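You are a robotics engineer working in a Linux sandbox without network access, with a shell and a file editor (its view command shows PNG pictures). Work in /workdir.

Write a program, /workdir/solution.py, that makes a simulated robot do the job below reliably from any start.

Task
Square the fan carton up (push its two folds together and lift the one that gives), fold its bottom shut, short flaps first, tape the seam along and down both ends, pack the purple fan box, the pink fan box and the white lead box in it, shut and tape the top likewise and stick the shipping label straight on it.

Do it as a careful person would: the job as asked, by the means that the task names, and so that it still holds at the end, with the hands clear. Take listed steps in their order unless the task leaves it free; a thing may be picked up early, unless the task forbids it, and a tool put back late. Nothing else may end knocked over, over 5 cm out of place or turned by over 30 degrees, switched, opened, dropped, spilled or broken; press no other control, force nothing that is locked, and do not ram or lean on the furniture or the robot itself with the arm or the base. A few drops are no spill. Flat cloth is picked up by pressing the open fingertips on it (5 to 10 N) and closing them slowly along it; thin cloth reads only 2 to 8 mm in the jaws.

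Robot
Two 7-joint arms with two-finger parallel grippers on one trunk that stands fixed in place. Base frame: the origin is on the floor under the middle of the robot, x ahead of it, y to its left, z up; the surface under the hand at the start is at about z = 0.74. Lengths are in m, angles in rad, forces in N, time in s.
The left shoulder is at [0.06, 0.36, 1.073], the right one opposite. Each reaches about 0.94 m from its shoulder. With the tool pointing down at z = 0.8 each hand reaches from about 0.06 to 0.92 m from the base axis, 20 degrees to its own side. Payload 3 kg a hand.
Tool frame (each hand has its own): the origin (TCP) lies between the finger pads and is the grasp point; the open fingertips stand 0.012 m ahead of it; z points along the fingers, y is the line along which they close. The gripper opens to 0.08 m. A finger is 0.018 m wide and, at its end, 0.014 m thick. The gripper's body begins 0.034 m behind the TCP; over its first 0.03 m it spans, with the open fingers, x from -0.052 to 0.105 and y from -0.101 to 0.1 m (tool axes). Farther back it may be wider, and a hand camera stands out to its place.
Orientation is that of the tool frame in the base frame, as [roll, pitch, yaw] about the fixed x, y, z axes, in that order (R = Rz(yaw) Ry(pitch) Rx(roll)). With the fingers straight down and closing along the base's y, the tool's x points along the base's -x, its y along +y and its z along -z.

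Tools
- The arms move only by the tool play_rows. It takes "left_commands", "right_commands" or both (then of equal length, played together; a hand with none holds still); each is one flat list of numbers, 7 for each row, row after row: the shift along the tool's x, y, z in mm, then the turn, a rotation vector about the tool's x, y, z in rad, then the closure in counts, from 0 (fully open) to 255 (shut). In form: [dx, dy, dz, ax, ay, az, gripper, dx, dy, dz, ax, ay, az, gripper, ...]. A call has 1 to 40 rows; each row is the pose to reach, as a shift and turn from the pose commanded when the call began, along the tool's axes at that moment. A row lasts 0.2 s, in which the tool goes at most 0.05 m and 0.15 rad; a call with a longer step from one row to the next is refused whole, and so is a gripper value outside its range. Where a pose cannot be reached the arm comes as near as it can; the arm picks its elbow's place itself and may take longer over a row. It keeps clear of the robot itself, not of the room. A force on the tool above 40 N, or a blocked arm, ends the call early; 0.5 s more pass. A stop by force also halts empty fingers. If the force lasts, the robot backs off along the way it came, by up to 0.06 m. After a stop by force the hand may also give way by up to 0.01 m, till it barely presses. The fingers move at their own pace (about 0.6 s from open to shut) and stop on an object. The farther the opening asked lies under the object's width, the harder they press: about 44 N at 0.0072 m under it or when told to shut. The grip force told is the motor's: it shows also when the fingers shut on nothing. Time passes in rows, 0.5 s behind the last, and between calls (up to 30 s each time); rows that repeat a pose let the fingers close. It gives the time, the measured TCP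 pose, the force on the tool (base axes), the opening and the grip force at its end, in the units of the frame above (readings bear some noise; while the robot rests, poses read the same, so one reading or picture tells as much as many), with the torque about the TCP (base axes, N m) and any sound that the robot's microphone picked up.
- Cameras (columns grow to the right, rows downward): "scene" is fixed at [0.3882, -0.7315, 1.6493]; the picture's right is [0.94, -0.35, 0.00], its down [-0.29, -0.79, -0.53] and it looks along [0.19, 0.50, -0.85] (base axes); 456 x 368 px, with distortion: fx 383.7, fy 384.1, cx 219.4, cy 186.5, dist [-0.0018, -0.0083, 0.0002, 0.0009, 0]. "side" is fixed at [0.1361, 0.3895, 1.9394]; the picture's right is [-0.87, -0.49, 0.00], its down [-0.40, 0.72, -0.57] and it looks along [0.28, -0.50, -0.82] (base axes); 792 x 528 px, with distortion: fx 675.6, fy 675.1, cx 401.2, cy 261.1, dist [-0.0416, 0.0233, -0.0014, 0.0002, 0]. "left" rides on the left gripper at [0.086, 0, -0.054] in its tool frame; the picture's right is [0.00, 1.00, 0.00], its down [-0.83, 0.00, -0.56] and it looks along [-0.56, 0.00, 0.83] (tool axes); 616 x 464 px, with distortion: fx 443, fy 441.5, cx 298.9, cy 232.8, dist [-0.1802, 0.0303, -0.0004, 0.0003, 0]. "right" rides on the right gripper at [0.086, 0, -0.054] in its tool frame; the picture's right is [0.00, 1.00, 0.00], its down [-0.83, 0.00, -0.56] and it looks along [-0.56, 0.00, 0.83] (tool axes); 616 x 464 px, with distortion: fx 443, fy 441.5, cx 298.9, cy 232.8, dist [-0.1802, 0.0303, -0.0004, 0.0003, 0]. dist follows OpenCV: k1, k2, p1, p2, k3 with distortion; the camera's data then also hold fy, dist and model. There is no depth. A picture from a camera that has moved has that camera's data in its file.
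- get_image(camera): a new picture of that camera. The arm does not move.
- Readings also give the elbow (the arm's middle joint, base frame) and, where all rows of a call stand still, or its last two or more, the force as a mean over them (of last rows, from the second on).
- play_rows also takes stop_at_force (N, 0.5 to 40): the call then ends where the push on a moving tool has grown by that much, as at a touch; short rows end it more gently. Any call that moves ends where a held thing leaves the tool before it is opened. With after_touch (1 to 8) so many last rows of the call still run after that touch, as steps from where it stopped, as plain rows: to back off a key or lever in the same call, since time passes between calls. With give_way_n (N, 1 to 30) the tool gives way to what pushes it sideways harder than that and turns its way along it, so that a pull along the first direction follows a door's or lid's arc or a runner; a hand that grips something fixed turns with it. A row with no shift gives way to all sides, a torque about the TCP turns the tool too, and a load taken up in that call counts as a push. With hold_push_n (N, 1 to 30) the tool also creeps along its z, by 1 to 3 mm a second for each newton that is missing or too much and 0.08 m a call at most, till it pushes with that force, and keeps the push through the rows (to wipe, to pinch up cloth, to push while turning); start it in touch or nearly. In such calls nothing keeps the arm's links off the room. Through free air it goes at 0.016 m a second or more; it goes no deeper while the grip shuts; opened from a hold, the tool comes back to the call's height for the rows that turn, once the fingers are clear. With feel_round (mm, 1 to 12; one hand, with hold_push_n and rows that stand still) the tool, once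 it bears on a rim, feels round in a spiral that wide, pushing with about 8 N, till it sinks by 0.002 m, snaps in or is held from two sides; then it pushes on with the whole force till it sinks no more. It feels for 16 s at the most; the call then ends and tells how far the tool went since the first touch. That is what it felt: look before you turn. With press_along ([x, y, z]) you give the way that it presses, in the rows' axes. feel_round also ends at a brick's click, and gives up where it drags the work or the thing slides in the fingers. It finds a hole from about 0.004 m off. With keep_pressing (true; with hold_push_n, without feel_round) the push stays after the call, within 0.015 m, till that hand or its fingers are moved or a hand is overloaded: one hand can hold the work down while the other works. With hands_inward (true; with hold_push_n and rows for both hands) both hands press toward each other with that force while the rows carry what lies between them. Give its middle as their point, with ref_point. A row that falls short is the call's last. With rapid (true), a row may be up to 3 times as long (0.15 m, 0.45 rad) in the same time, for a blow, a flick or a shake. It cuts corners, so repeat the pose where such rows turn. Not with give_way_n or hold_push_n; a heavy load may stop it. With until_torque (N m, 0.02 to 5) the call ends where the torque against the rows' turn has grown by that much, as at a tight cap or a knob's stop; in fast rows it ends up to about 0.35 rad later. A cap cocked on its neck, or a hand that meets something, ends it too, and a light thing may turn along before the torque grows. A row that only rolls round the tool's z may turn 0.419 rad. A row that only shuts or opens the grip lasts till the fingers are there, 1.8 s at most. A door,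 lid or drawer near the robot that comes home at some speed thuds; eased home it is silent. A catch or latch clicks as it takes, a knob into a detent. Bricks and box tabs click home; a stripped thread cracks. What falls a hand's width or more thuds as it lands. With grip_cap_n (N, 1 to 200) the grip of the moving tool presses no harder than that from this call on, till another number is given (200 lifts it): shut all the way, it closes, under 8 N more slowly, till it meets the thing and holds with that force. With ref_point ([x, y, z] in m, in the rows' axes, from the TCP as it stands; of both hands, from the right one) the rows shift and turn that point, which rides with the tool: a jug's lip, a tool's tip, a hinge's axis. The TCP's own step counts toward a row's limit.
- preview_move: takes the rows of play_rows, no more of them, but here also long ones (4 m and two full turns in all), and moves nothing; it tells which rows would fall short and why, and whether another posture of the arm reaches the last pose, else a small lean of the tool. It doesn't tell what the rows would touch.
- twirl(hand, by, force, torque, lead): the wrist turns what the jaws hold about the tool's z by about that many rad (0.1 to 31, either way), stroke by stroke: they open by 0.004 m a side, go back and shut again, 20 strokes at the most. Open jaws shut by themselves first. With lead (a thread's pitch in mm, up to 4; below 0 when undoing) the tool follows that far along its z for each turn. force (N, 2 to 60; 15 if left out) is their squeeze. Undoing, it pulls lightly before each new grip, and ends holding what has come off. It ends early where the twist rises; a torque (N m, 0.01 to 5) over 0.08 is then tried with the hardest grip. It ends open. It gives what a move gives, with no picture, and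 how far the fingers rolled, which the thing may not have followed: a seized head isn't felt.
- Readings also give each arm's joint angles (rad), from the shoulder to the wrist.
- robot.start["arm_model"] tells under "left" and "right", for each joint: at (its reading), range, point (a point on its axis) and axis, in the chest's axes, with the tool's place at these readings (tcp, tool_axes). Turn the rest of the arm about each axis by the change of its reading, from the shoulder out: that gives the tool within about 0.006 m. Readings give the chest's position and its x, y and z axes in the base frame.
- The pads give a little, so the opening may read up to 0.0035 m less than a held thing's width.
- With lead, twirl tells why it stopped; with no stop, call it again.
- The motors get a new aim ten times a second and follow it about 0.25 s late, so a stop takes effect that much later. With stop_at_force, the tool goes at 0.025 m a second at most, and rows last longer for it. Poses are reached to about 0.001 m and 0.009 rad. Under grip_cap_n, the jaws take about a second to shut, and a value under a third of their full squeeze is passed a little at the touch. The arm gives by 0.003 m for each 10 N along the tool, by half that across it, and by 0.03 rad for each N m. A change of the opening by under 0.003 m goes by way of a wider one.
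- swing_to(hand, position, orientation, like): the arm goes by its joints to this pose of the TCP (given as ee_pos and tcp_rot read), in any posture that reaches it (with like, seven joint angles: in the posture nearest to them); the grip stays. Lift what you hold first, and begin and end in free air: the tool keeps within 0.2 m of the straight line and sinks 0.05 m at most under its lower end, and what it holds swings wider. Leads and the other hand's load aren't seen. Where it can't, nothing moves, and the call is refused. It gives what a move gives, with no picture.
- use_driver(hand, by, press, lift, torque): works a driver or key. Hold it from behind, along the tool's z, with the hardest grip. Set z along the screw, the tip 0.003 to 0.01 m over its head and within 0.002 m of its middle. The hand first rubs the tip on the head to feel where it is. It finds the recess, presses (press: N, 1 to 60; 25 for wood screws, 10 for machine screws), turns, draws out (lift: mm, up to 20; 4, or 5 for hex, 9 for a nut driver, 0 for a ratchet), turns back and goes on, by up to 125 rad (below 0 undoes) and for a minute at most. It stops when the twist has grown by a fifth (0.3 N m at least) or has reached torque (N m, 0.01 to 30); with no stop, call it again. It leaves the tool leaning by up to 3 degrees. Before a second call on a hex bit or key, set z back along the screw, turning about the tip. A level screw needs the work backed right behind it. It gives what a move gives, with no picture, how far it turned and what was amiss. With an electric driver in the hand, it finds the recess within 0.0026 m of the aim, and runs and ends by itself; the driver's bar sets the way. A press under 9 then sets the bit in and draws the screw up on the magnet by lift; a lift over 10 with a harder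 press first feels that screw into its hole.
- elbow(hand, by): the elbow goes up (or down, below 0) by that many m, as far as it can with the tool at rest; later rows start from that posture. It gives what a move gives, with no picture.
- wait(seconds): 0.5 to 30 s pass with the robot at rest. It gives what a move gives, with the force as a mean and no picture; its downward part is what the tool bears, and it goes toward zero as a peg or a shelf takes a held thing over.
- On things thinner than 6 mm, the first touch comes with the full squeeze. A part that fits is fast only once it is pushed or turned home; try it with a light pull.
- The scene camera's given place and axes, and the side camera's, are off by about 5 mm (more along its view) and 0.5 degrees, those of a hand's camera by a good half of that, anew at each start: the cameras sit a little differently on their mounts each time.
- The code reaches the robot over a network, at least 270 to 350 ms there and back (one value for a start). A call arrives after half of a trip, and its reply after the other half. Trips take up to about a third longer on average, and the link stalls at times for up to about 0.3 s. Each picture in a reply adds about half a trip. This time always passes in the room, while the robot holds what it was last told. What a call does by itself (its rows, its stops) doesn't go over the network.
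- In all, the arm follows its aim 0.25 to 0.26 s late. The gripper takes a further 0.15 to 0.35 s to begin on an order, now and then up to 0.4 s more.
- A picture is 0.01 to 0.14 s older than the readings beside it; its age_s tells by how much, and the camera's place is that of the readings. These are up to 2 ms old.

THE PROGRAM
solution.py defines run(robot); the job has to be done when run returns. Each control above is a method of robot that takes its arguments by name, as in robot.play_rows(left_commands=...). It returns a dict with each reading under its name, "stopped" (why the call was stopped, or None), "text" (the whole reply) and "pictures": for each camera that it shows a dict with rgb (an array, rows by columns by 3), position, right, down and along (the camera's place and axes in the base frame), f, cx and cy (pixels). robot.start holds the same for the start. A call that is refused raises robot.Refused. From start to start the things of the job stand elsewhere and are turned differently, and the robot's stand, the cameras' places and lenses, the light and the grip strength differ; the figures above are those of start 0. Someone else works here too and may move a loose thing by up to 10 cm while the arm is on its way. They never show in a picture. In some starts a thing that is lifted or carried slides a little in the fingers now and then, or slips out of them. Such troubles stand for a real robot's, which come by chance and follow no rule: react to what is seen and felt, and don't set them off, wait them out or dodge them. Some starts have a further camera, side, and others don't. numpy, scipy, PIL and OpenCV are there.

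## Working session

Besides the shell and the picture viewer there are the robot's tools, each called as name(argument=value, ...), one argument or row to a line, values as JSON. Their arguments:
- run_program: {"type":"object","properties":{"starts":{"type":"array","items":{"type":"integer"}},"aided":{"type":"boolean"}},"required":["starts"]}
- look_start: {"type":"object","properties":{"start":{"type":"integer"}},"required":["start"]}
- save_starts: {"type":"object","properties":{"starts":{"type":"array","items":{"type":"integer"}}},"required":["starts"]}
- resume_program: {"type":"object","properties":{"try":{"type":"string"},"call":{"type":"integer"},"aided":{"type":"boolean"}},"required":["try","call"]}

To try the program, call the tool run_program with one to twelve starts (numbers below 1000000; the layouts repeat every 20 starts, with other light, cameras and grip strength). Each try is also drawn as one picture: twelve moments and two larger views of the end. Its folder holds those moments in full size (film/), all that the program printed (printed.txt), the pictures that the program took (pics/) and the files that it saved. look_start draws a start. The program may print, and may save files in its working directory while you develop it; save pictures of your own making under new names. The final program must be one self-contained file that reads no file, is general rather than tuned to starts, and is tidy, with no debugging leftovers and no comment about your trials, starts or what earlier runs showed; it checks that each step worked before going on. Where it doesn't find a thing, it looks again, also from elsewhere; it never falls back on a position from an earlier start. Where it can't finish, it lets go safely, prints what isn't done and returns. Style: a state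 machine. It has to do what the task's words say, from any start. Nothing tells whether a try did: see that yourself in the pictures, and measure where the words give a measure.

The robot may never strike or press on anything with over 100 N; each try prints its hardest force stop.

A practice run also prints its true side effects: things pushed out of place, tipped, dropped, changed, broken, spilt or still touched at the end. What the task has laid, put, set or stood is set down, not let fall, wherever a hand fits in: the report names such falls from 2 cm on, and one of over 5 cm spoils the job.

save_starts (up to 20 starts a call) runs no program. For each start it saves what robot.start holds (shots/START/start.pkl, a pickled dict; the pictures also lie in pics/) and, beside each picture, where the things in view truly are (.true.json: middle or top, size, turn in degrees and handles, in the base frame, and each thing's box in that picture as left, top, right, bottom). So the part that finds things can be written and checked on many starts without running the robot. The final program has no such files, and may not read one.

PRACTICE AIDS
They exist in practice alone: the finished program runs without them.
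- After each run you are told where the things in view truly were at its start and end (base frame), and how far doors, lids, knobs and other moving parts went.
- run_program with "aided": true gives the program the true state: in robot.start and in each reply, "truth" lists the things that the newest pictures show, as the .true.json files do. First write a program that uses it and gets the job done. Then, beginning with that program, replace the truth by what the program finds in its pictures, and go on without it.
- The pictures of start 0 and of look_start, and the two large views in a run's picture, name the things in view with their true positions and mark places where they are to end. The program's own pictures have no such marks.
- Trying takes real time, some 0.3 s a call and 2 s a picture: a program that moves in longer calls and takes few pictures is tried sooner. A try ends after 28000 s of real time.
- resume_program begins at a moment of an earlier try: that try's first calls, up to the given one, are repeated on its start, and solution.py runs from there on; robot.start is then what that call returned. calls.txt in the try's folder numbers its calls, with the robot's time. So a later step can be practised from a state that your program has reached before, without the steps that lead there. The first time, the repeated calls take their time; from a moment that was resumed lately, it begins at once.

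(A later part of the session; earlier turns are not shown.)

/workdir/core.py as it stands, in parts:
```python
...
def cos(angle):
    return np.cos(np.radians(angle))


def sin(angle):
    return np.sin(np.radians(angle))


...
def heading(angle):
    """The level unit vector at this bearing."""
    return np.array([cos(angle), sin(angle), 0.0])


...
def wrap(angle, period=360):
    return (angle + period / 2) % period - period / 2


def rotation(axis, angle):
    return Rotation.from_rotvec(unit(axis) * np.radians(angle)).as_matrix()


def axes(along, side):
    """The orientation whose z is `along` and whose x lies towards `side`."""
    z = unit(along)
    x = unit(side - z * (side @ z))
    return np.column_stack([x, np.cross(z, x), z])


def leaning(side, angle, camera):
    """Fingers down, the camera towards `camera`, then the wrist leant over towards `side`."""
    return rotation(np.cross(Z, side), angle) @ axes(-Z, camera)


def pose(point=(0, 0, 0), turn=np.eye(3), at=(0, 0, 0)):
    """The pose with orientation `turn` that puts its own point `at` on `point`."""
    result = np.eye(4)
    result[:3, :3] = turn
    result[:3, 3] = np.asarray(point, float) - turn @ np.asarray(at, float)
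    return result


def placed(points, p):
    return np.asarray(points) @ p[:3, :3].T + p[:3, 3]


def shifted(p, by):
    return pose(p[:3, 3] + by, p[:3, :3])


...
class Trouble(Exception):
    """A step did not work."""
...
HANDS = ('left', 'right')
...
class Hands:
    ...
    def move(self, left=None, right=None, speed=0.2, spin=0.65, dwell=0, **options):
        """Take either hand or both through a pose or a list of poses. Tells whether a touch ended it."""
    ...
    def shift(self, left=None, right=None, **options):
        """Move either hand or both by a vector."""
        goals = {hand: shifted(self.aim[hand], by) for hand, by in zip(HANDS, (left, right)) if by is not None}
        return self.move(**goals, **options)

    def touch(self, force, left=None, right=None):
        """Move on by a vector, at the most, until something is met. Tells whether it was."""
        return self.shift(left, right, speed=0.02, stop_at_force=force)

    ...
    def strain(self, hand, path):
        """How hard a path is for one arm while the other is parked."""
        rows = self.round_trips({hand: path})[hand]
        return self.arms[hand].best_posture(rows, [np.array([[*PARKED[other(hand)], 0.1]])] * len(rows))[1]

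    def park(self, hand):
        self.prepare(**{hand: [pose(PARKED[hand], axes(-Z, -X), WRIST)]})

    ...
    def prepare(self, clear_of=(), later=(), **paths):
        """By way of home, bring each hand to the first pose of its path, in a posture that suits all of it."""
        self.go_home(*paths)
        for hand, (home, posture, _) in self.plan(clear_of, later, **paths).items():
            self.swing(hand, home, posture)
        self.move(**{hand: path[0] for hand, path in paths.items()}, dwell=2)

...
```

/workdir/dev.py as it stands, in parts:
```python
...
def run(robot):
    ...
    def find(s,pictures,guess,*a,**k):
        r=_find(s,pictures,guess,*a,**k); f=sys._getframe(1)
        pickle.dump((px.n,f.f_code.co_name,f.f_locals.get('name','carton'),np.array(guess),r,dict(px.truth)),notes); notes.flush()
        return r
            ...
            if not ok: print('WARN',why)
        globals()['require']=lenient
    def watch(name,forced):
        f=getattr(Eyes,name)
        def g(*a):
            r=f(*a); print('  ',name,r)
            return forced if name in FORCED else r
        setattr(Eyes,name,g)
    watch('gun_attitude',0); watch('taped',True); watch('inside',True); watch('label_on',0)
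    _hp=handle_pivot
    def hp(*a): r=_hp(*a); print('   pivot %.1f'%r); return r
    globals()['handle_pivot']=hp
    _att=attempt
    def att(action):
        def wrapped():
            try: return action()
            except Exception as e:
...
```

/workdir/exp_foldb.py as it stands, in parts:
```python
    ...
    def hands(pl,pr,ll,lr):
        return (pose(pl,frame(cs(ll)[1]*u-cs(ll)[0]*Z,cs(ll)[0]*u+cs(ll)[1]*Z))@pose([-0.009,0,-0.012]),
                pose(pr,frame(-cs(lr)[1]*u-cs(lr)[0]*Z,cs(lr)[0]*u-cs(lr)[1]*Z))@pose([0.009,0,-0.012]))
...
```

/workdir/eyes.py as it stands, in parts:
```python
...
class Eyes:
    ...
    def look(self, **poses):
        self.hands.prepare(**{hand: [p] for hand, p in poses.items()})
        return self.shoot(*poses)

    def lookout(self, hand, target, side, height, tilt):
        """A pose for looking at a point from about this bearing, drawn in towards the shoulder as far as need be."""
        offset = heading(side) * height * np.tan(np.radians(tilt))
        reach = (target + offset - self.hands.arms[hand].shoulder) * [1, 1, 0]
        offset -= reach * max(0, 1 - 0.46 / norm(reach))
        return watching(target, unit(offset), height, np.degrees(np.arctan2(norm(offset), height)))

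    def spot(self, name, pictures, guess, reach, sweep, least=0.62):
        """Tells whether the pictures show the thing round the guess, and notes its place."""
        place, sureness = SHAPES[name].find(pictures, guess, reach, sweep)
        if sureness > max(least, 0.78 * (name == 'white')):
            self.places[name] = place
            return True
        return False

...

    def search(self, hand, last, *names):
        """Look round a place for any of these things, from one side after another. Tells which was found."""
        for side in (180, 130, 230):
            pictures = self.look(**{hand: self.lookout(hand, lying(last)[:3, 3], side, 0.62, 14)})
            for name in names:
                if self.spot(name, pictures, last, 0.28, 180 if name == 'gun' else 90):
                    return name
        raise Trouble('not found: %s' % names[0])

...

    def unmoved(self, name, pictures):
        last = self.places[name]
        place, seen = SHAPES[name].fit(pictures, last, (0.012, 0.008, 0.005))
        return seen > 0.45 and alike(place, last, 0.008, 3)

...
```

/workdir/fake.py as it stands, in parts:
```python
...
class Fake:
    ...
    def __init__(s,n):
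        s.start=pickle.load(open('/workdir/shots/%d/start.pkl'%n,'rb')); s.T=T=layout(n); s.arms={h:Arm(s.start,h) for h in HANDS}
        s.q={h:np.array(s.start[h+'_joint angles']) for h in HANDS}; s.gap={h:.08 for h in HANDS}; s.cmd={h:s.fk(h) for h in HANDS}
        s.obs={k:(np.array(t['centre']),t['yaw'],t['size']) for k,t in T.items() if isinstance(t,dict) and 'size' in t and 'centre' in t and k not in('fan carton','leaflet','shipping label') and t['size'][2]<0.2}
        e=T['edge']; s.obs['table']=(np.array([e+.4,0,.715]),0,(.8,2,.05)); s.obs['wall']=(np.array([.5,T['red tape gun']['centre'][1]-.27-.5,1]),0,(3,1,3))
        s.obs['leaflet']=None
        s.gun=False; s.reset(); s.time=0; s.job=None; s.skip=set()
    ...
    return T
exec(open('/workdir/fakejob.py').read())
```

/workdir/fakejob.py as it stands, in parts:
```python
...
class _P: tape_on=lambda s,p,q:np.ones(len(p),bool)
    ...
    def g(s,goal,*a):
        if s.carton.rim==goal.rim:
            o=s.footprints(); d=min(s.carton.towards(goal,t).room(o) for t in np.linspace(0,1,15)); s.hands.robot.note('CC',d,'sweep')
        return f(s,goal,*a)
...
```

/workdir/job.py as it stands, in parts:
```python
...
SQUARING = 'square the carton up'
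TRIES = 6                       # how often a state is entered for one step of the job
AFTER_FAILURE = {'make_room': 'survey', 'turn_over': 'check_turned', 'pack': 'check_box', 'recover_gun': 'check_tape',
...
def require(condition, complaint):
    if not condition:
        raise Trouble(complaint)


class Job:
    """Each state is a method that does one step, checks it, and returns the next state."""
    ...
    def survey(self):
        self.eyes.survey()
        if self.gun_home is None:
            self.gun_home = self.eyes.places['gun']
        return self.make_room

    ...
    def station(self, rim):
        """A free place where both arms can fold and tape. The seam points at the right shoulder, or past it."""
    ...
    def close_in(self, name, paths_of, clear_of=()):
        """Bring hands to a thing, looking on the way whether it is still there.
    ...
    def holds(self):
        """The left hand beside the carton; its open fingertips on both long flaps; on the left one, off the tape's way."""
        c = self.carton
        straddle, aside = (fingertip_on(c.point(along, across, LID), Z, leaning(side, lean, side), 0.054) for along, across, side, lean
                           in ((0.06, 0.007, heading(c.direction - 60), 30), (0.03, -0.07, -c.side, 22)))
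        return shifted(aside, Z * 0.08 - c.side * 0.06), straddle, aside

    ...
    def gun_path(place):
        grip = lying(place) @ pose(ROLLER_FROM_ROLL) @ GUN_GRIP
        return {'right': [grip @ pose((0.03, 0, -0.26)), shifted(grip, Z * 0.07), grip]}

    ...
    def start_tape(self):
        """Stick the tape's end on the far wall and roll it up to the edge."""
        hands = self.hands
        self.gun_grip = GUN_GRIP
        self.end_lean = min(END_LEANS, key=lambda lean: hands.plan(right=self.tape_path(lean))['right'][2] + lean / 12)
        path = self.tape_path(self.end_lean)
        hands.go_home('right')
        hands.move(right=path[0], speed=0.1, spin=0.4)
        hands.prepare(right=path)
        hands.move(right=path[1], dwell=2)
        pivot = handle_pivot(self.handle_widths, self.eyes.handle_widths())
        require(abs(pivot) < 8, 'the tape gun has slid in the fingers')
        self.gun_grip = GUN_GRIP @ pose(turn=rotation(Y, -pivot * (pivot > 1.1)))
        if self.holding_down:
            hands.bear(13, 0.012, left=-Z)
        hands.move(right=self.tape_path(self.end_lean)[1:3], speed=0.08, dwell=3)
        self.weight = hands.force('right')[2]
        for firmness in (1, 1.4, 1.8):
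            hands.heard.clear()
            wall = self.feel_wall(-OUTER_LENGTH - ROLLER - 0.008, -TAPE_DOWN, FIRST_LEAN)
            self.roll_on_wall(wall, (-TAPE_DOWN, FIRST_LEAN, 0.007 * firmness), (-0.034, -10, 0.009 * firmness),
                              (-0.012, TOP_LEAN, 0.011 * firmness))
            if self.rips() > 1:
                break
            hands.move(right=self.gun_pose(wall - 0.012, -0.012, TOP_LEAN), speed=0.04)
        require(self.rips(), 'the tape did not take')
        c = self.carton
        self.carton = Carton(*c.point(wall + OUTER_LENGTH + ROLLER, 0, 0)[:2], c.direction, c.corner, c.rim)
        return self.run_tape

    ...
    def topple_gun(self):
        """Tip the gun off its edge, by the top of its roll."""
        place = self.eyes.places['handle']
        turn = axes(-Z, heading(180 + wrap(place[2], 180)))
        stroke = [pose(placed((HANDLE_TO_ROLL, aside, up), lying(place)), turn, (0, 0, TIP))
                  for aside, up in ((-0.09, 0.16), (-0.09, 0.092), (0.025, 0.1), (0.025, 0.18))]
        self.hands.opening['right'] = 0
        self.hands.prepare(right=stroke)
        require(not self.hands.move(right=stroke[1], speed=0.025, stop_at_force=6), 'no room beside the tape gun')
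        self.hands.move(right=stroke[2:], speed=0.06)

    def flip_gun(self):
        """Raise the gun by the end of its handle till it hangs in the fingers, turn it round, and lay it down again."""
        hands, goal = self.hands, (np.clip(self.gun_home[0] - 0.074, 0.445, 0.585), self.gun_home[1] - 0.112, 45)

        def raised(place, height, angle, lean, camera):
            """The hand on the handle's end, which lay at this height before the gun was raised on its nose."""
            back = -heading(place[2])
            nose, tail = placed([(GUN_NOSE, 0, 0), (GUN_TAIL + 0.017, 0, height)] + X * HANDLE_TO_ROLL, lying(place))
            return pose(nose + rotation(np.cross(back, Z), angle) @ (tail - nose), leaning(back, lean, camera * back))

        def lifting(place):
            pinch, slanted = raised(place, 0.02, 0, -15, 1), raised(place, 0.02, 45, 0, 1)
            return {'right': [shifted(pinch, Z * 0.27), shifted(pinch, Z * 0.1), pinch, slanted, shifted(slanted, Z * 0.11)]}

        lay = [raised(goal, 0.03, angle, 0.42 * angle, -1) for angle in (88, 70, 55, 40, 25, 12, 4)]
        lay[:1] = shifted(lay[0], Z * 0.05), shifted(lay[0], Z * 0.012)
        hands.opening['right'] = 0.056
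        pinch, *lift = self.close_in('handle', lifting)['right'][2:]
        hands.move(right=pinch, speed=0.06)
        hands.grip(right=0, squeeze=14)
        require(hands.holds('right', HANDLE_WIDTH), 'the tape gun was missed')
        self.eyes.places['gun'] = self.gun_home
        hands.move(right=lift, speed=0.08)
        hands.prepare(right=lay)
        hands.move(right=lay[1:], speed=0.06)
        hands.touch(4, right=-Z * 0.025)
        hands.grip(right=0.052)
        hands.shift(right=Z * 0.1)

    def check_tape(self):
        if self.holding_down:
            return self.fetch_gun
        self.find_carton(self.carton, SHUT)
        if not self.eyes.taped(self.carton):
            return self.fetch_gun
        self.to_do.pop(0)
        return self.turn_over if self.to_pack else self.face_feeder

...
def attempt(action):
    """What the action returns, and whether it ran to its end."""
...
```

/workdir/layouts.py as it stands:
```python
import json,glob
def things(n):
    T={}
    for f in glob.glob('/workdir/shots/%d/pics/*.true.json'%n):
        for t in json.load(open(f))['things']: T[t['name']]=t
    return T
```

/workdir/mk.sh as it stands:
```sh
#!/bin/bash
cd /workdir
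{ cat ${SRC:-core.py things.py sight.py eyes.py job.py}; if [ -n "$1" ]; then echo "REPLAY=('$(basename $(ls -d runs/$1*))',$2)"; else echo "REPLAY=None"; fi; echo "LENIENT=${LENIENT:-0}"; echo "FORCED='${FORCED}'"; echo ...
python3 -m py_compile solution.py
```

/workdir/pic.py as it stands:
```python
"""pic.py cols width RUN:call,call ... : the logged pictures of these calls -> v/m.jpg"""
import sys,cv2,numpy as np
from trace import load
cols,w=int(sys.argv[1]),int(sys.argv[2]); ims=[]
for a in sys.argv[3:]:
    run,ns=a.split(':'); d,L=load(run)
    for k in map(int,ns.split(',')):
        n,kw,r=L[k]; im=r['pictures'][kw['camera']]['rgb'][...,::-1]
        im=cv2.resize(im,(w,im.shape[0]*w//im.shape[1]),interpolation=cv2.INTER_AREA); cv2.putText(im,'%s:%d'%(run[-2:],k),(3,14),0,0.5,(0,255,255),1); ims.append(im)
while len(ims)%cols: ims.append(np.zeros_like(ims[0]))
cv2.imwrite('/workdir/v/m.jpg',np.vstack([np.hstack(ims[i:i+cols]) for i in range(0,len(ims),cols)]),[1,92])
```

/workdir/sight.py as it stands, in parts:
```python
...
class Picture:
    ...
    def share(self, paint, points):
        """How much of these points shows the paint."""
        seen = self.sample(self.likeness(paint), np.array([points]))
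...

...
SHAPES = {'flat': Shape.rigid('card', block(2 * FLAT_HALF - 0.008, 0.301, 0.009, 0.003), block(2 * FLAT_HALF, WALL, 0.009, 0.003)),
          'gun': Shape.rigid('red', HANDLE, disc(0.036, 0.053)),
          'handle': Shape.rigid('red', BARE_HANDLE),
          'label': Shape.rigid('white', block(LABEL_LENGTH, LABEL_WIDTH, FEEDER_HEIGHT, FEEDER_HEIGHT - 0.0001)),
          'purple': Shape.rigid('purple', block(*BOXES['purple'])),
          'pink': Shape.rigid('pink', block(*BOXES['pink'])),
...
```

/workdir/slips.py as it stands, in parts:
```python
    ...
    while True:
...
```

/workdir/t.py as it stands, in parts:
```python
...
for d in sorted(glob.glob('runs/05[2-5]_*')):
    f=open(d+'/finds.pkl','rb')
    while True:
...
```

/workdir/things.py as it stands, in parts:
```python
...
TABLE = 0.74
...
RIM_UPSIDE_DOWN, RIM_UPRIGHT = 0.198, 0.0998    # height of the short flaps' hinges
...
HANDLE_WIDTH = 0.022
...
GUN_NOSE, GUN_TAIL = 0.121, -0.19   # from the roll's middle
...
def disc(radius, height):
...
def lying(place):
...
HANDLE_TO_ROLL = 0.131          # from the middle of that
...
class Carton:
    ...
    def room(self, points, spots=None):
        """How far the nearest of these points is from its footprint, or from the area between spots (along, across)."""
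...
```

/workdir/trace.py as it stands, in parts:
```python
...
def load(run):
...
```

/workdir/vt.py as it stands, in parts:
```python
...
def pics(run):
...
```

```bash
cd /workdir && export OMP_NUM_THREADS=1 OPENBLAS_NUM_THREADS=1; timeout 500 python3 slips.py 045 046 047 048 049 050 051 052 053 054 055 | cut -c1-200; cat fakejob.py | cut -c1-220; cat vt.py | cut -c1-200
```

```text
049_start27 102 start_tape row 11 from [ 0.43 -0.54  0.85] at [ 0.43 -0.45  1.01] [0.445, -0.439, 0.769] yaw -2 tilt 0
049_start27 175 put_gun/return_gun row 8  from [ 0.48 -0.46  1.17] at [ 0.44 -0.51  0.93] [0.489, -0.514, 0.767] yaw 16 tilt 176
049_start38 167 put_gun/return_gun row 12 from [ 0.48 -0.48  1.17] at [ 0.66 -0.63  0.87] [0.632, -0.721, 0.767] yaw -3 tilt 176
050_start29 202 take_gun/fetch_gun row 7  from [0] at [ 0.57 -0.72  0.84] [0.597, -0.701, 0.769] yaw -5 tilt 0
050_start29 274 put_gun/return_gun row 13 from [ 0.48 -0.52  1.17] at [ 0.57 -0.72  0.84] [0.589, -0.713, 0.786] yaw 2 tilt 90
050_start29 378 pack row 9  from [0.51 0.04 0.81] at [0.52 0.03 1.01] 
050_start29 462 pack row 10 from [ 0.45 -0.04  0.78] at [ 0.46 -0.05  1.01] 
050_start44 229 pack row 15 from [0.43 0.07 0.81] at [ 0.44 -0.05  1.03] 
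050_start6 57 flip_gun/recover_gun/experiment row 12 from [ 0.71 -0.44  1.09] at [ 0.66 -0.48  1.03] [0.56, -0.528, 0.769] yaw -34 tilt 0
052_start110 301 pack row 7  from [0.6  0.06 0.78] at [0.6  0.06 0.93] 
053_start17 31 slipping/experiment row 3  from [ 0.66 -0.59  0.92] at [ 0.67 -0.59  0.93] 
053_start17 143 slipping/experiment row 3  from [ 0.7  -0.61  0.87] at [ 0.7  -0.61  0.87] 
053_start27 91 take_gun/slipping/experiment row 7  from [0] at [ 0.41 -0.54  0.84] [0.432, -0.524, 0.769] yaw 7 tilt 0
053_start38 96 slipping/experiment row 7  from [ 0.65 -0.66  0.85] at [ 0.56 -0.57  1.01] 
055_start212 119 start_tape row 1  from [ 0.48 -0.52  1.17] at [ 0.48 -0.52  1.17] 
055_start212 238 put_gun/return_gun row 1  from [ 0.48 -0.67  0.84] at [ 0.48 -0.67  0.84] 
055_start212 332 pack row 15 from [0.44 0.24 0.81] at [0.45 0.09 1.03] 
055_start212 404 pack row 7  from [ 0.45 -0.04  0.78] at [ 0.45 -0.04  0.92] 
055_start215 152 put_gun/withdraw_gun/let_go/<genexpr> ght ha from [ 0.42 -0.27  1.38] at [ 0.45 -0.32  1.23] 
055_start215 179 start_tape row 9  from [ 0.5  -0.58  0.85] at [ 0.48 -0.46  1.17] 
055_start215 465 start_tape row 8  from [ 0.48 -0.46  1.17] at [ 0.47 -0.41  1.22] 
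def require(*a): pass
NAMES=dict(purple='purple fan box',pink='pink fan box',white='white lead box',label='shipping label')
def truth_place(T,name):
    if name=='gun': g=T['red tape gun']; return np.array([*(np.array(g['centre'])+.035*heading(g['yaw'])+.009*heading(g['yaw']+90))[:2],g['yaw']])
    if name=='flat': c=T['fan carton']; return np.array([*(np.array(c['centre'])+.1*heading(c['yaw']))[:2],c['yaw']])
    t=T[NAMES[name]]; return np.array([*t['centre'][:2],180+wrap(t['yaw']+90-180,180)])
Eyes.shoot=lambda s,*h:[None]
def _spot(s,name,*a):
    if sys._getframe(1).f_code.co_name=='check_standing': return False
    if name not in s.places: s.places[name]=truth_place(s.robot.T,name)
    return True
Eyes.spot=_spot; Eyes.unmoved=lambda *a:True
Eyes.handle_widths=lambda s:np.ones(3); Eyes.inside=lambda *a:True; Eyes.label_on=lambda *a:0; Job.rips=lambda s:9
class _P: tape_on=lambda s,p,q:np.ones(len(p),bool)
def _shoot(s,*h): s.latest=[_P()]; return s.latest
Eyes.shoot=_shoot
Shape.find=lambda s,p,g,*a:(np.array(g)*([1,1,1,1]+[0]*(len(g)-4)),1)
seam_of=lambda p,c:c
_prep=Hands.prepare
def prep(s,*a,**k):
    r=s.robot; r.transit=1
    if 'clear_of' in k: r.open=False
    try: _prep(s,*a,**k)
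    finally: r.transit=0
    if os.environ.get('V'): print('   ',sys._getframe(1).f_code.co_name,list(k),r.report())
Hands.prepare=prep
Hands.bear=lambda s,*a,**k:0.0
def _feel(s,along,up,lean): s.hands.move(right=s.gun_pose(along,up,lean)); return np.sign(along)*(OUTER_LENGTH+ROLLER)
Job.feel_wall=_feel
_take,_put=Job.take_gun,Job.put_gun
def take(s): r=s.hands.robot; r.skip={'red tape gun'}; _take(s); r.gun=True; r.skip=set()
def put(s,place):
    r=s.hands.robot; r.skip={'red tape gun'}; _put(s,place); r.gun=False; r.skip=set(); r.obs['red tape gun']=(np.array([*place[:2],.769])-.035*heading(place[2])-.009*heading(place[2]+90),*r.obs['red tape gun'][1:])
Job.take_gun,Job.put_gun=take,put
if os.environ.get('P'):
    _plan=Hands.plan
    def plan(s,*a,**k):
        r=_plan(s,*a,**k); f=sys._getframe(1)
        while not isinstance(f.f_locals.get('self'),Job): f=f.f_back
        print('      plan',f.f_code.co_name,f.f_lineno,{h:(v[1],round(v[2],2)) for h,v in r.items()}); return r
    Hands.plan=plan
def swept(f):
    def g(s,goal,*a):
        if s.carton.rim==goal.rim:
            o=s.footprints(); d=min(s.carton.towards(goal,t).room(o) for t in np.linspace(0,1,15)); s.hands.robot.note('CC',d,'sweep')
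        return f(s,goal,*a)
    return g
Job.carry_carton=swept(Job.carry_carton); Job.carry_clamped=swept(Job.carry_clamped)
def one(n):
    global table_edge
    r=Fake(n); j=r.job=Job(r); table_edge=lambda p:r.T['edge']-.006; out='%2d'%n; st=j.survey; info=''; r.open=True
    if os.environ.get('TOP'):
        j.survey(); r.reset(); j.to_pack=[]; j.to_do=j.to_do[-2:]; [r.obs.pop(NAMES[b]) for b in BOXES]; j.carton=j.station(RIM_UPRIGHT); j.find_carton(j.carton); st=j.square; r.reset()
    if os.environ.get('FLIP'):
        j.survey(); j.carton=j.station(RIM_UPRIGHT); j.hands.park('left'); r.reset(); r.open=False; r.skip={'red tape gun'}; o=out
        for dx,dy,da in((0,0,0),(-.04,-.06,-15)):
            j.eyes.places['handle']=j.gun_home+(dx-.13,dy,da)
            try: j.topple_gun(); j.flip_gun()
            except Trouble as e: o+=' TROUBLE %s'%e
            o+=' | '+r.report()
        return o
    while st:
        ph=st.__name__; r.skip=set()
        if ph=='pack': ph=j.to_pack[0]; r.obs.pop(NAMES[ph]); r.open=True
        if ph=='label': r.skip={'label feeder'}
        if ph=='stand_up': r.job=None
        try: st=st()
        except Trouble as e: out+='\n     %s TROUBLE %s'%(ph,e); break
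        r.job=j
        p='%.2f,%.2f,%d'%tuple(j.carton.place[:3]) if j.carton else ''
        if ph=='start_tape': info+=' L%d'%j.end_lean; continue_=0
        if p not in info[-32:]: info+=' %s:%s'%(ph[:3],p)
        w=r.report()
        if w: out+='\n     %s: %s'%(ph,w)
        if ph==os.environ.get('END') or (os.environ.get('TOP') and ph=='stand_up' and 0): break
    return out[:2]+info+' t=%.0f'%r.time+out[2:]
if __name__=='__main__':
    from multiprocessing import Pool
    if len(sys.argv)==2: print(one(int(sys.argv[1]))); sys.exit()
    with Pool(2) as p:
        for o in p.imap(one,[int(a) for a in sys.argv[1:]] or range(20)): print(o)
import glob,sys,time,pickle,os
for f in('core.py','things.py','sight.py','layouts.py'): exec(open(f).read())
from trace import load
np.set_printoptions(precision=1,suppress=True,linewidth=200)
def pics(run):
    d,L=load(run); grey={}; M={h:Mount() for h in HANDS}; out=[]; last=L[0][2]
    for n,kw,r in L:
        if n=='get_image':
            c=kw['camera']
            if c not in HANDS: continue
            p=r['pictures'][c]; grey.setdefault(c,table_tone(p['rgb'])); P=Picture(p,M[c],grey[c],last[c+'_finger_gap']); len(M[c].views)<7 and M[c].learn(P); P.rgb=p['rgb']; P.cam=c; P.where=kw['wher
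        elif isinstance(r,dict): last=r
    return out
def draw(P,items):
    im=P.rgb[...,::-1].copy(); im[P.free==0]//=2
    for sh,pl in items:
        if pl is None: continue
        c=sh.parts(pl); w,nn=P.outline(c)
        for q in P.project(w@np.vstack(c)):
            if abs(q).max()<3000: cv2.circle(im,tuple(q.round().astype(int)),1,(0,255,0),-1)
    return im
def sheet(ims,cols,w,name='a'):
    ims=[cv2.resize(i,(w,w*464//616),interpolation=cv2.INTER_AREA) for i in ims]
    while len(ims)%cols: ims.append(ims[0]*0)
    cv2.imwrite('v/%s.jpg'%name,np.vstack([np.hstack(ims[i:i+cols]) for i in range(0,len(ims),cols)]),[1,92])
def tru(n):
    T=things(n%20); o={}
    for k,nm in(('purple','purple fan box'),('pink','pink fan box'),('white','white lead box'),('label','shipping label')): o[k]=np.array([*T[nm]['centre'][:2],T[nm]['yaw']+90])
    if 'fan carton' in T: c=T['fan carton']; o['flat']=np.array([*(np.array(c['centre'])+.1*heading(c['yaw']))[:2],c['yaw']])
    return o
SH=SHAPES
def err(pl,t): return 'none' if pl is None else '%s'%np.array([*(pl[:2]-t[:2])*1000,wrap(pl[2]-t[2],180)]) if t is not None else '(%.3f %.3f %.1f)'%tuple(pl[:3])
```

```bash
cd /workdir && python3 pic.py 4 400 055_start215:160,187,191,199 055_start212:246 054_start6:61,85,94
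```

```text
(no output)
```

View /workdir/v/m.jpg

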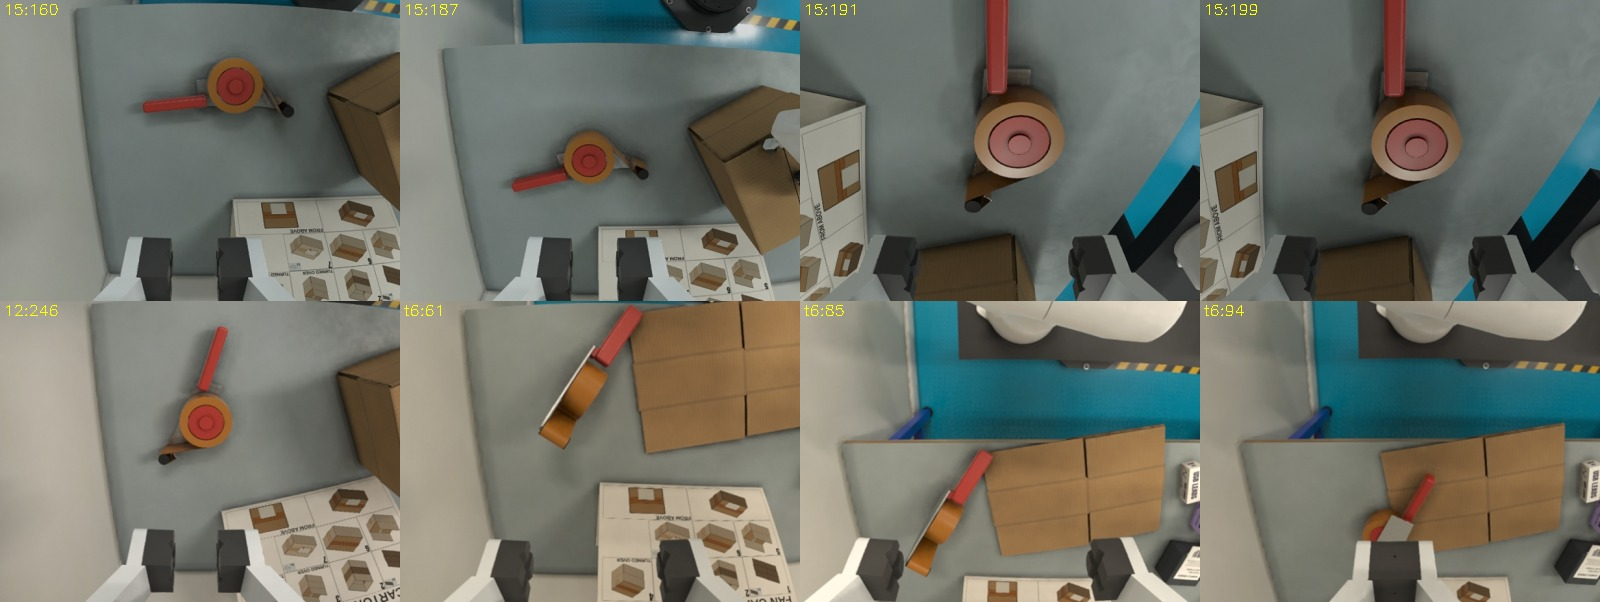

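```bash
cd /workdir && export OMP_NUM_THREADS=1 OPENBLAS_NUM_THREADS=1; cat > t_att.py <<'E'
exec(open('vt.py').read())
for run in sys.argv[1:]:
    d,L=load(run); P=pics(run); idx=[i for i,(n,kw,r) in enumerate(L) if n=='get_image' and kw['camera'] in HANDS]
    f=open(d+'/finds.pkl','rb')
    while True:
        try: n,fn,name,g,(pl,s),T=pickle.load(f)
        except EOFError: break
        if name!='gun' or 'gun_attitude' not in [w[0] for w in L[n][1]['where']]: continue
        p=P[idx.index(n)]; h,hs=SHAPES['handle'].find([p],g,.28,90); o='%s %d handle %.2f'%(run[2:],n,hs)
        if hs>.5:
            gp,gs=SHAPES['gun'].find([p],h,.16,180)
            o+=' gun %.2f hub %.2f ring %.2f'%(gs,p.share('red',placed(disc(.025,.053),lying(gp))),p.share('tape',placed(disc(.047,.053),lying(gp))))
        print(o,'old %.2f'%s,'tilt',T.get('red tape gun',{}).get('tilt'))
E
timeout 550 python3 t_att.py 055_start212 055_start215 054_start6 054_start9 053_start27 053_start17
```

```text
5_start212 127 handle 0.75 gun 0.67 hub 0.00 ring 0.00 old 0.63 tilt None
5_start212 151 handle 0.82 gun 0.39 hub 0.01 ring 0.00 old 0.39 tilt None
5_start212 172 handle 0.90 gun 0.88 hub 1.00 ring 1.00 old 0.91 tilt None
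5_start212 246 handle 0.80 gun 0.87 hub 1.00 ring 0.99 old 0.89 tilt None
5_start215 160 handle 0.78 gun 0.87 hub 1.00 ring 0.99 old 0.85 tilt None
5_start215 187 handle 0.90 gun 0.87 hub 1.00 ring 1.00 old 0.88 tilt None
5_start215 473 handle 0.79 gun 0.63 hub 0.00 ring 0.00 old 0.64 tilt None
5_start215 497 handle 0.84 gun 0.39 hub 0.01 ring 0.00 old 0.38 tilt None
5_start215 518 handle 0.84 gun 0.90 hub 1.00 ring 0.95 old 0.91 tilt None
5_start215 595 handle 0.88 gun 0.87 hub 1.00 ring 0.97 old 0.89 tilt NoneTraceback (most recent call last):
  File "/workdir/t_att.py", line 12, in <module>
    o+=' gun %.2f hub %.2f ring %.2f'%(gs,p.share('red',placed(disc(.025,.053),lying(gp))),p.share('tape',placed(disc(.047,.053),lying(gp))))
                                                                               ~~~~~^^^^
  File "<string>", line 45, in lying
TypeError: 'NoneType' object is not subscriptable
```

```bash
cd /workdir && export OMP_NUM_THREADS=1 OPENBLAS_NUM_THREADS=1; cat > t_lay.py <<'E'
import sys; sys.argv=sys.argv[:1]
src=open('fake.py').read(); exec(src.replace("exec(open('/workdir/fakejob.py').read())","")); exec(open('fakejob.py').read().split("if __name__")[0])
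def one(n):
    global table_edge
    r=Fake(n); j=r.job=Job(r); table_edge=lambda p:r.T['edge']-.006; j.survey(); e=j.eyes.edge; g=j.gun_home
    cs=[j.station(RIM_UPSIDE_DOWN)]; j.to_pack=[]; cs.append(j.station(RIM_UPRIGHT))
    o='%2d e%.2f home %.2f %.2f %3d |'%(n,e,g[0]-e,g[1],g[2])
    for H,dx,dy in((35,.05,-.15),(45,.07,-.16),(60,.09,-.17),(75,.11,-.17)):
        tail=np.array([e+dx,g[1]+dy,TABLE]); back=-heading(H)
        lay=[pose(tail-back*.34*(1-cos(a))+Z*(.04+.26*sin(a)),leaning(back,.4*a,-back)) for a in range(90,-1,-15)]
        pts=np.linspace(tail,tail-back*.39,9)[:,:2]
        grip=j.gun_path((*(tail-back*.173+heading(H+90)*.027)[:2],H))['right']
        o+=' H%d room %.2f s%.1f g%.1f |'%(H,min(c.room(pts) for c in cs),j.hands.strain('right',[shifted(lay[0],Z*.04)]+lay),j.hands.strain('right',grip))
    return o
from multiprocessing import Pool
with Pool(2) as p:
    for o in p.imap(one,range(20)): print(o)
E
timeout 550 python3 t_lay.py
```

```text
 0 e0.35 home 0.24 -0.69   9 | H35 room 0.29 s0.6 g0.0 | H45 room 0.25 s0.2 g0.0 | H60 room 0.18 s0.0 g0.0 | H75 room 0.12 s0.0 g0.0 |
 1 e0.20 home 0.22 -0.45  16 | H35 room 0.20 s2.6 g0.7 | H45 room 0.15 s0.9 g0.6 | H60 room 0.07 s0.5 g0.6 | H75 room 0.03 s0.4 g0.8 |
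 2 e0.40 home 0.21 -0.59 -12 | H35 room 0.30 s9.0 g0.0 | H45 room 0.25 s0.6 g0.0 | H60 room 0.18 s0.1 g0.0 | H75 room 0.12 s0.0 g0.0 |
 3 e0.28 home 0.26 -0.67  -5 | H35 room 0.22 s0.3 g0.0 | H45 room 0.17 s0.1 g0.0 | H60 room 0.10 s0.0 g0.0 | H75 room 0.04 s0.0 g0.0 |
 4 e0.25 home 0.23 -0.54  11 | H35 room 0.25 s1.1 g0.0 | H45 room 0.21 s0.4 g0.0 | H60 room 0.13 s0.1 g0.0 | H75 room 0.06 s0.0 g0.1 |
 5 e0.25 home 0.24 -0.59   9 | H35 room 0.25 s1.1 g0.0 | H45 room 0.20 s0.5 g0.0 | H60 room 0.12 s0.1 g0.0 | H75 room 0.05 s0.0 g0.0 |
 6 e0.35 home 0.24 -0.52  -5 | H35 room 0.25 s1.3 g0.0 | H45 room 0.20 s0.5 g0.0 | H60 room 0.13 s0.1 g0.0 | H75 room 0.06 s0.0 g0.0 |
 7 e0.25 home 0.24 -0.49   9 | H35 room 0.24 s0.9 g0.1 | H45 room 0.19 s0.4 g0.1 | H60 room 0.12 s0.1 g0.1 | H75 room 0.04 s0.0 g0.2 |
 8 e0.25 home 0.22 -0.52  14 | H35 room 0.25 s1.0 g0.1 | H45 room 0.21 s0.4 g0.1 | H60 room 0.13 s0.1 g0.1 | H75 room 0.05 s0.0 g0.1 |
 9 e0.34 home 0.30 -0.69  -3 | H35 room 0.34 s0.9 g0.0 | H45 room 0.29 s0.3 g0.0 | H60 room 0.22 s0.0 g0.0 | H75 room 0.16 s0.0 g0.0 |
10 e0.35 home 0.28 -0.58  -5 | H35 room 0.30 s6.6 g0.0 | H45 room 0.25 s0.6 g0.0 | H60 room 0.18 s0.1 g0.0 | H75 room 0.12 s0.0 g0.0 |
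11 e0.37 home 0.22 -0.56  27 | H35 room 0.29 s2.1 g0.0 | H45 room 0.24 s0.5 g0.0 | H60 room 0.17 s0.1 g0.0 | H75 room 0.11 s0.0 g0.0 |
12 e0.30 home 0.26 -0.67 -11 | H35 room 0.30 s7.6 g0.0 | H45 room 0.25 s0.6 g0.0 | H60 room 0.18 s0.1 g0.0 | H75 room 0.12 s0.0 g0.0 |
13 e0.30 home 0.22 -0.67  19 | H35 room 0.27 s7.2 g0.0 | H45 room 0.22 s0.6 g0.0 | H60 room 0.15 s0.1 g0.0 | H75 room 0.09 s0.0 g0.0 |
14 e0.20 home 0.24 -0.59   9 | H35 room 0.24 s0.7 g0.1 | H45 room 0.20 s0.5 g0.1 | H60 room 0.12 s0.1 g0.1 | H75 room 0.05 s0.1 g0.1 |
15 e0.30 home 0.24 -0.59   9 | H35 room 0.28 s2.5 g0.0 | H45 room 0.23 s0.5 g0.0 | H60 room 0.16 s0.1 g0.0 | H75 room 0.09 s0.0 g0.0 |
16 e0.41 home 0.21 -0.58  11 | H35 room 0.33 s8.6 g0.0 | H45 room 0.28 s0.6 g0.0 | H60 room 0.21 s0.1 g0.0 | H75 room 0.14 s0.0 g0.0 |
17 e0.50 home 0.30 -0.60   5 | H35 room 0.32 s12.3 g0.0 | H45 room 0.27 s0.6 g0.0 | H60 room 0.21 s0.1 g0.0 | H75 room 0.16 s0.0 g0.0 |
18 e0.44 home 0.21 -0.65  13 | H35 room 0.36 s13.3 g0.0 | H45 room 0.31 s0.6 g0.0 | H60 room 0.25 s0.1 g0.0 | H75 room 0.19 s0.0 g0.0 |
19 e0.20 home 0.23 -0.55  32 | H35 room 0.21 s1.1 g0.2 | H45 room 0.17 s0.4 g0.1 | H60 room 0.09 s0.2 g0.2 | H75 room 0.02 s0.1 g0.2 |
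```

```bash
cd /workdir && export OMP_NUM_THREADS=1 OPENBLAS_NUM_THREADS=1; cat edit51.py | head -12; cat > edit56.py <<'E'
def sub(f,a,b):
    s=open(f).read(); assert s.count(a)==1,(f,a,s.count(a)); open(f,'w').write(s.replace(a,b))
def between(f,a,b,new):
    s=open(f).read(); i=s.index(a); j=s.index(b,i); open(f,'w').write(s[:i]+new+s[j:])
if __name__=='__main__':
    between('job.py','    def flip_gun(self):','    def check_tape(self):','''    def flip_gun(self):
        """Raise the gun by the end of its handle till it hangs in the fingers, turn it round, and lay it down again."""
        hands, back = self.hands, heading(225)
        end = np.array([self.eyes.edge + 0.07, self.gun_home[1] - 0.10, TABLE + 0.045])

        def lifting(place):
            behind = -heading(place[2])
            nose, tail = placed([(GUN_NOSE, 0, 0), (GUN_TAIL + 0.017, 0, 0.02)] + X * HANDLE_TO_ROLL, lying(place))
            pinch, slanted = (pose(nose + rotation(np.cross(behind, Z), angle) @ (tail - nose), leaning(behind, lean, behind))
                              for angle, lean in ((0, -15), (45, 0)))
            return {'right': [shifted(pinch, Z * 0.27), shifted(pinch, Z * 0.1), pinch, slanted, shifted(slanted, Z * 0.11)]}

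        def laying(top):
            """Down an arc that is wider than the gun is long, so that its nose trails on the table and cannot jam."""
            return [pose(end - back * 0.33 * (1 - cos(angle)) + Z * (top - end[2]) * sin(angle), leaning(back, min(25, angle / 2), -back))
                    for angle in range(90, -1, -10)]

        hands.opening['right'] = 0.056
        pinch, *lift = self.close_in('handle', lifting)['right'][2:]
        hands.move(right=pinch, speed=0.06)
        hands.grip(right=0, squeeze=14)
        require(hands.holds('right', HANDLE_WIDTH), 'the tape gun was missed')
        self.eyes.places['gun'] = self.gun_home
        hands.move(right=lift, speed=0.08)
        hands.prepare(right=laying(TABLE + 0.335))
        hands.touch(3, right=back * 0.02 - Z * 0.06)
        hands.move(right=laying(hands.aim['right'][2, 3])[1:], speed=0.06)
        hands.touch(4, right=-Z * 0.025)
        hands.grip(right=0.052)
        hands.shift(right=Z * 0.1)

''')
    between('eyes.py','    def search(self','    def unmoved(','''    def search(self, hand, last, name):
        """Look round a place for a thing, from one side after another."""
        for side in (180, 130, 230):
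            pictures = self.look(**{hand: self.lookout(hand, lying(last)[:3, 3], side, 0.62, 14)})
            if self.spot(name, pictures, last, 0.28, 180 if name == 'gun' else 90):
                return
        raise Trouble('not found: %s' % name)

    def gun_attitude(self):
        """Find the gun by its handle, and tell how it lies. Only the roll tells the handle's ends apart."""
        def tape(place, start, end):
            return self.latest[0].share('tape', placed(np.linspace(start, end, 24) + X * HANDLE_TO_ROLL, lying(place)))

        self.search('right', self.places['gun'], 'handle')
        self.search('right', self.places['handle'], 'handle')      # with all of the gun in view
        ends = self.places['handle'], self.places['handle'] + Z * 180
        handle = self.places['handle'] = max(ends, key=lambda end: tape(end, (0, -0.085, 0.05), (0, 0.03, 0.05)))
        if self.spot('gun', self.latest, handle, 0.16, 180):
            roll = lying(self.places['gun'])
            if sum(self.latest[0].share(paint, placed(disc(radius, 0.053), roll)) for paint, radius in (('red', 0.025), ('tape', 0.047))) > 1.15:
                return 'upright'
        self.places['gun'] = handle
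        return 'on edge' if tape(handle, (-0.03, 0, 0.07), (0.03, 0, 0.07)) > 0.4 else 'overturned'

''')
    sub('job.py',"require(abs(pivot) < 8,","require(-4 < pivot < 8,")
    sub('job.py',"TRIES = 6 ","TRIES = 8 ")
E
python3 edit56.py; cat > exp_drop.py <<'E'
def experiment(robot):
    job=Job(robot); hands=job.hands; job.survey(); job.carton=job.station(RIM_UPRIGHT); hands.park('left')
    def overturn():
        g=job.eyes.places['gun']; job.eyes.places['handle']=np.array([*placed((-.125,-.027,0),lying(g))[:2],g[2]]); job.flip_gun()
    for make in (overturn,overturn):
        r,ok=attempt(make)
        if not ok: attempt(job.let_go)
        for _ in range(5):
            r,ok=attempt(job.recover_gun); t=robot.truth.get('red tape gun',{}); print('>',t.get('centre'),t.get('yaw'),t.get('tilt'))
            if not ok: attempt(job.let_go)
            if r==job.check_tape: break
        else: break
E
sed -i "s/(np.array(\[.5,T\['red tape gun'\]\['centre'\]\[1\]-.27-.5,1\])/(np.array([.5,T['red tape gun']['centre'][1]-.20-.5,1])/" fake.py; FLIP=1 timeout 500 python3 fake.py | cut -c1-220; EXP=exp_drop.py ./mk.sh
```

```text
import re
def sub(f,a,b,n=1):
    s=open(f).read(); assert s.count(a)==n,(f,a,s.count(a)); open(f,'w').write(s.replace(a,b))
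def between(f,a,b,new):
    s=open(f).read(); i=s.index(a); j=s.index(b,i); open(f,'w').write(s[:i]+new+s[j:])
if __name__=='__main__':
    between('core.py',"    def swing(self, hand, goal, posture):","        angles = (Rot",'''    def swing(self, hand, goal, posture):
        """Go to a pose and posture by the joints; in two halves, if the robot finds no way in one."""
        if posture is None:
            raise Trouble('the %s arm has no posture for its next step' % hand)
        try:
            self._swing(hand, goal, posture)
 0 |  | rC -0.052 wall:h2@top579
 1 | rJ 0.000 j4@clo164; rC -0.088 wall:link5@fli603 | rE -0.003 [ 0.21 -0.51  0.86]@clo164; rJ 0.000 j4@clo164; rC -0.032 wall:h29@top579
 2 | rC -0.018 wall:h2@top579 | rJ 0.049 j7@top579; rC -0.098 wall:h2@top579
 3 | rC 0.002 wall:h2@top579 | rC -0.086 wall:h2@top579
 4 |  | rC -0.047 wall:h2@top579
 5 |  | rC -0.052 wall:h2@top579
 6 | rC 0.002 wall:h2@top579 | rC -0.086 wall:h2@top579
 7 |  | rC -0.052 wall:h2@top579
 8 |  | rC -0.037 wall:h2@top579
 9 | rC 0.008 wall:h2@top579 | rC -0.082 wall:h2@top579
10 | rC 0.002 wall:h2@top579 | rC -0.086 wall:h2@top579
11 |  | rC -0.001 wall:h29@top579
12 | rC -0.015 wall:h2@top579 | rC -0.097 wall:h2@top579
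13 |  | rC -0.024 wall:h29@top579
14 |  | rC -0.052 wall:h2@top579
15 |  | rC -0.052 wall:h2@top579
16 |  | rC -0.047 wall:h2@top579
17 | rE -0.090 [ 0.81 -0.68  0.91]@top579; rJ 0.000 j4@top579 | rJ 0.023 j7@fli607; rC -0.063 wall:h2@top579
18 | rJ 0.053 j7@fli607 | rJ 0.053 j7@fli607; rC -0.040 wall:h2@top579
19 | rJ 0.060 j4@clo164 | 
```

```bash
cd /workdir && export OMP_NUM_THREADS=1 OPENBLAS_NUM_THREADS=1; python3 - <<'E'
from edit56 import *
sub('job.py',"turn = axes(-Z, heading(180 + wrap(place[2], 180)))","turn = axes(-Z, heading(place[2] + 90))")
E
FLIP=1 timeout 500 python3 fake.py | cut -c1-220; EXP=exp_drop.py ./mk.sh
```

```text
 0 |  | rC -0.002 wall:h57@top579
 1 | rJ 0.000 j4@clo164; rC -0.088 wall:link5@fli603 | rE -0.003 [ 0.21 -0.51  0.86]@clo164; rJ 0.000 j4@clo164
 2 |  | rJ 0.049 j7@top579; rC -0.062 wall:h26@top579
 3 |  | rC -0.037 wall:h57@top579
 4 |  | rC 0.004 wall:h57@top579
 5 |  | rC -0.002 wall:h57@top579
 6 |  | rC -0.037 wall:h57@top579
 7 |  | rC -0.002 wall:h57@top579
 8 |  | 
 9 |  | rC -0.033 wall:h57@top579
10 |  | rC -0.037 wall:h57@top579
11 |  | 
12 |  | rC -0.059 wall:h26@top579
13 |  | 
14 |  | rC -0.002 wall:h57@top579
15 |  | rC -0.002 wall:h57@top579
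16 |  | rC 0.004 wall:h57@top579
17 | rE -0.090 [ 0.81 -0.68  0.91]@top579; rJ 0.000 j4@top579 | rJ 0.023 j7@fli607; rC -0.013 wall:h57@top579
18 | rJ 0.053 j7@fli607 | rJ 0.053 j7@fli607
19 | rJ 0.060 j4@clo164 | 
```

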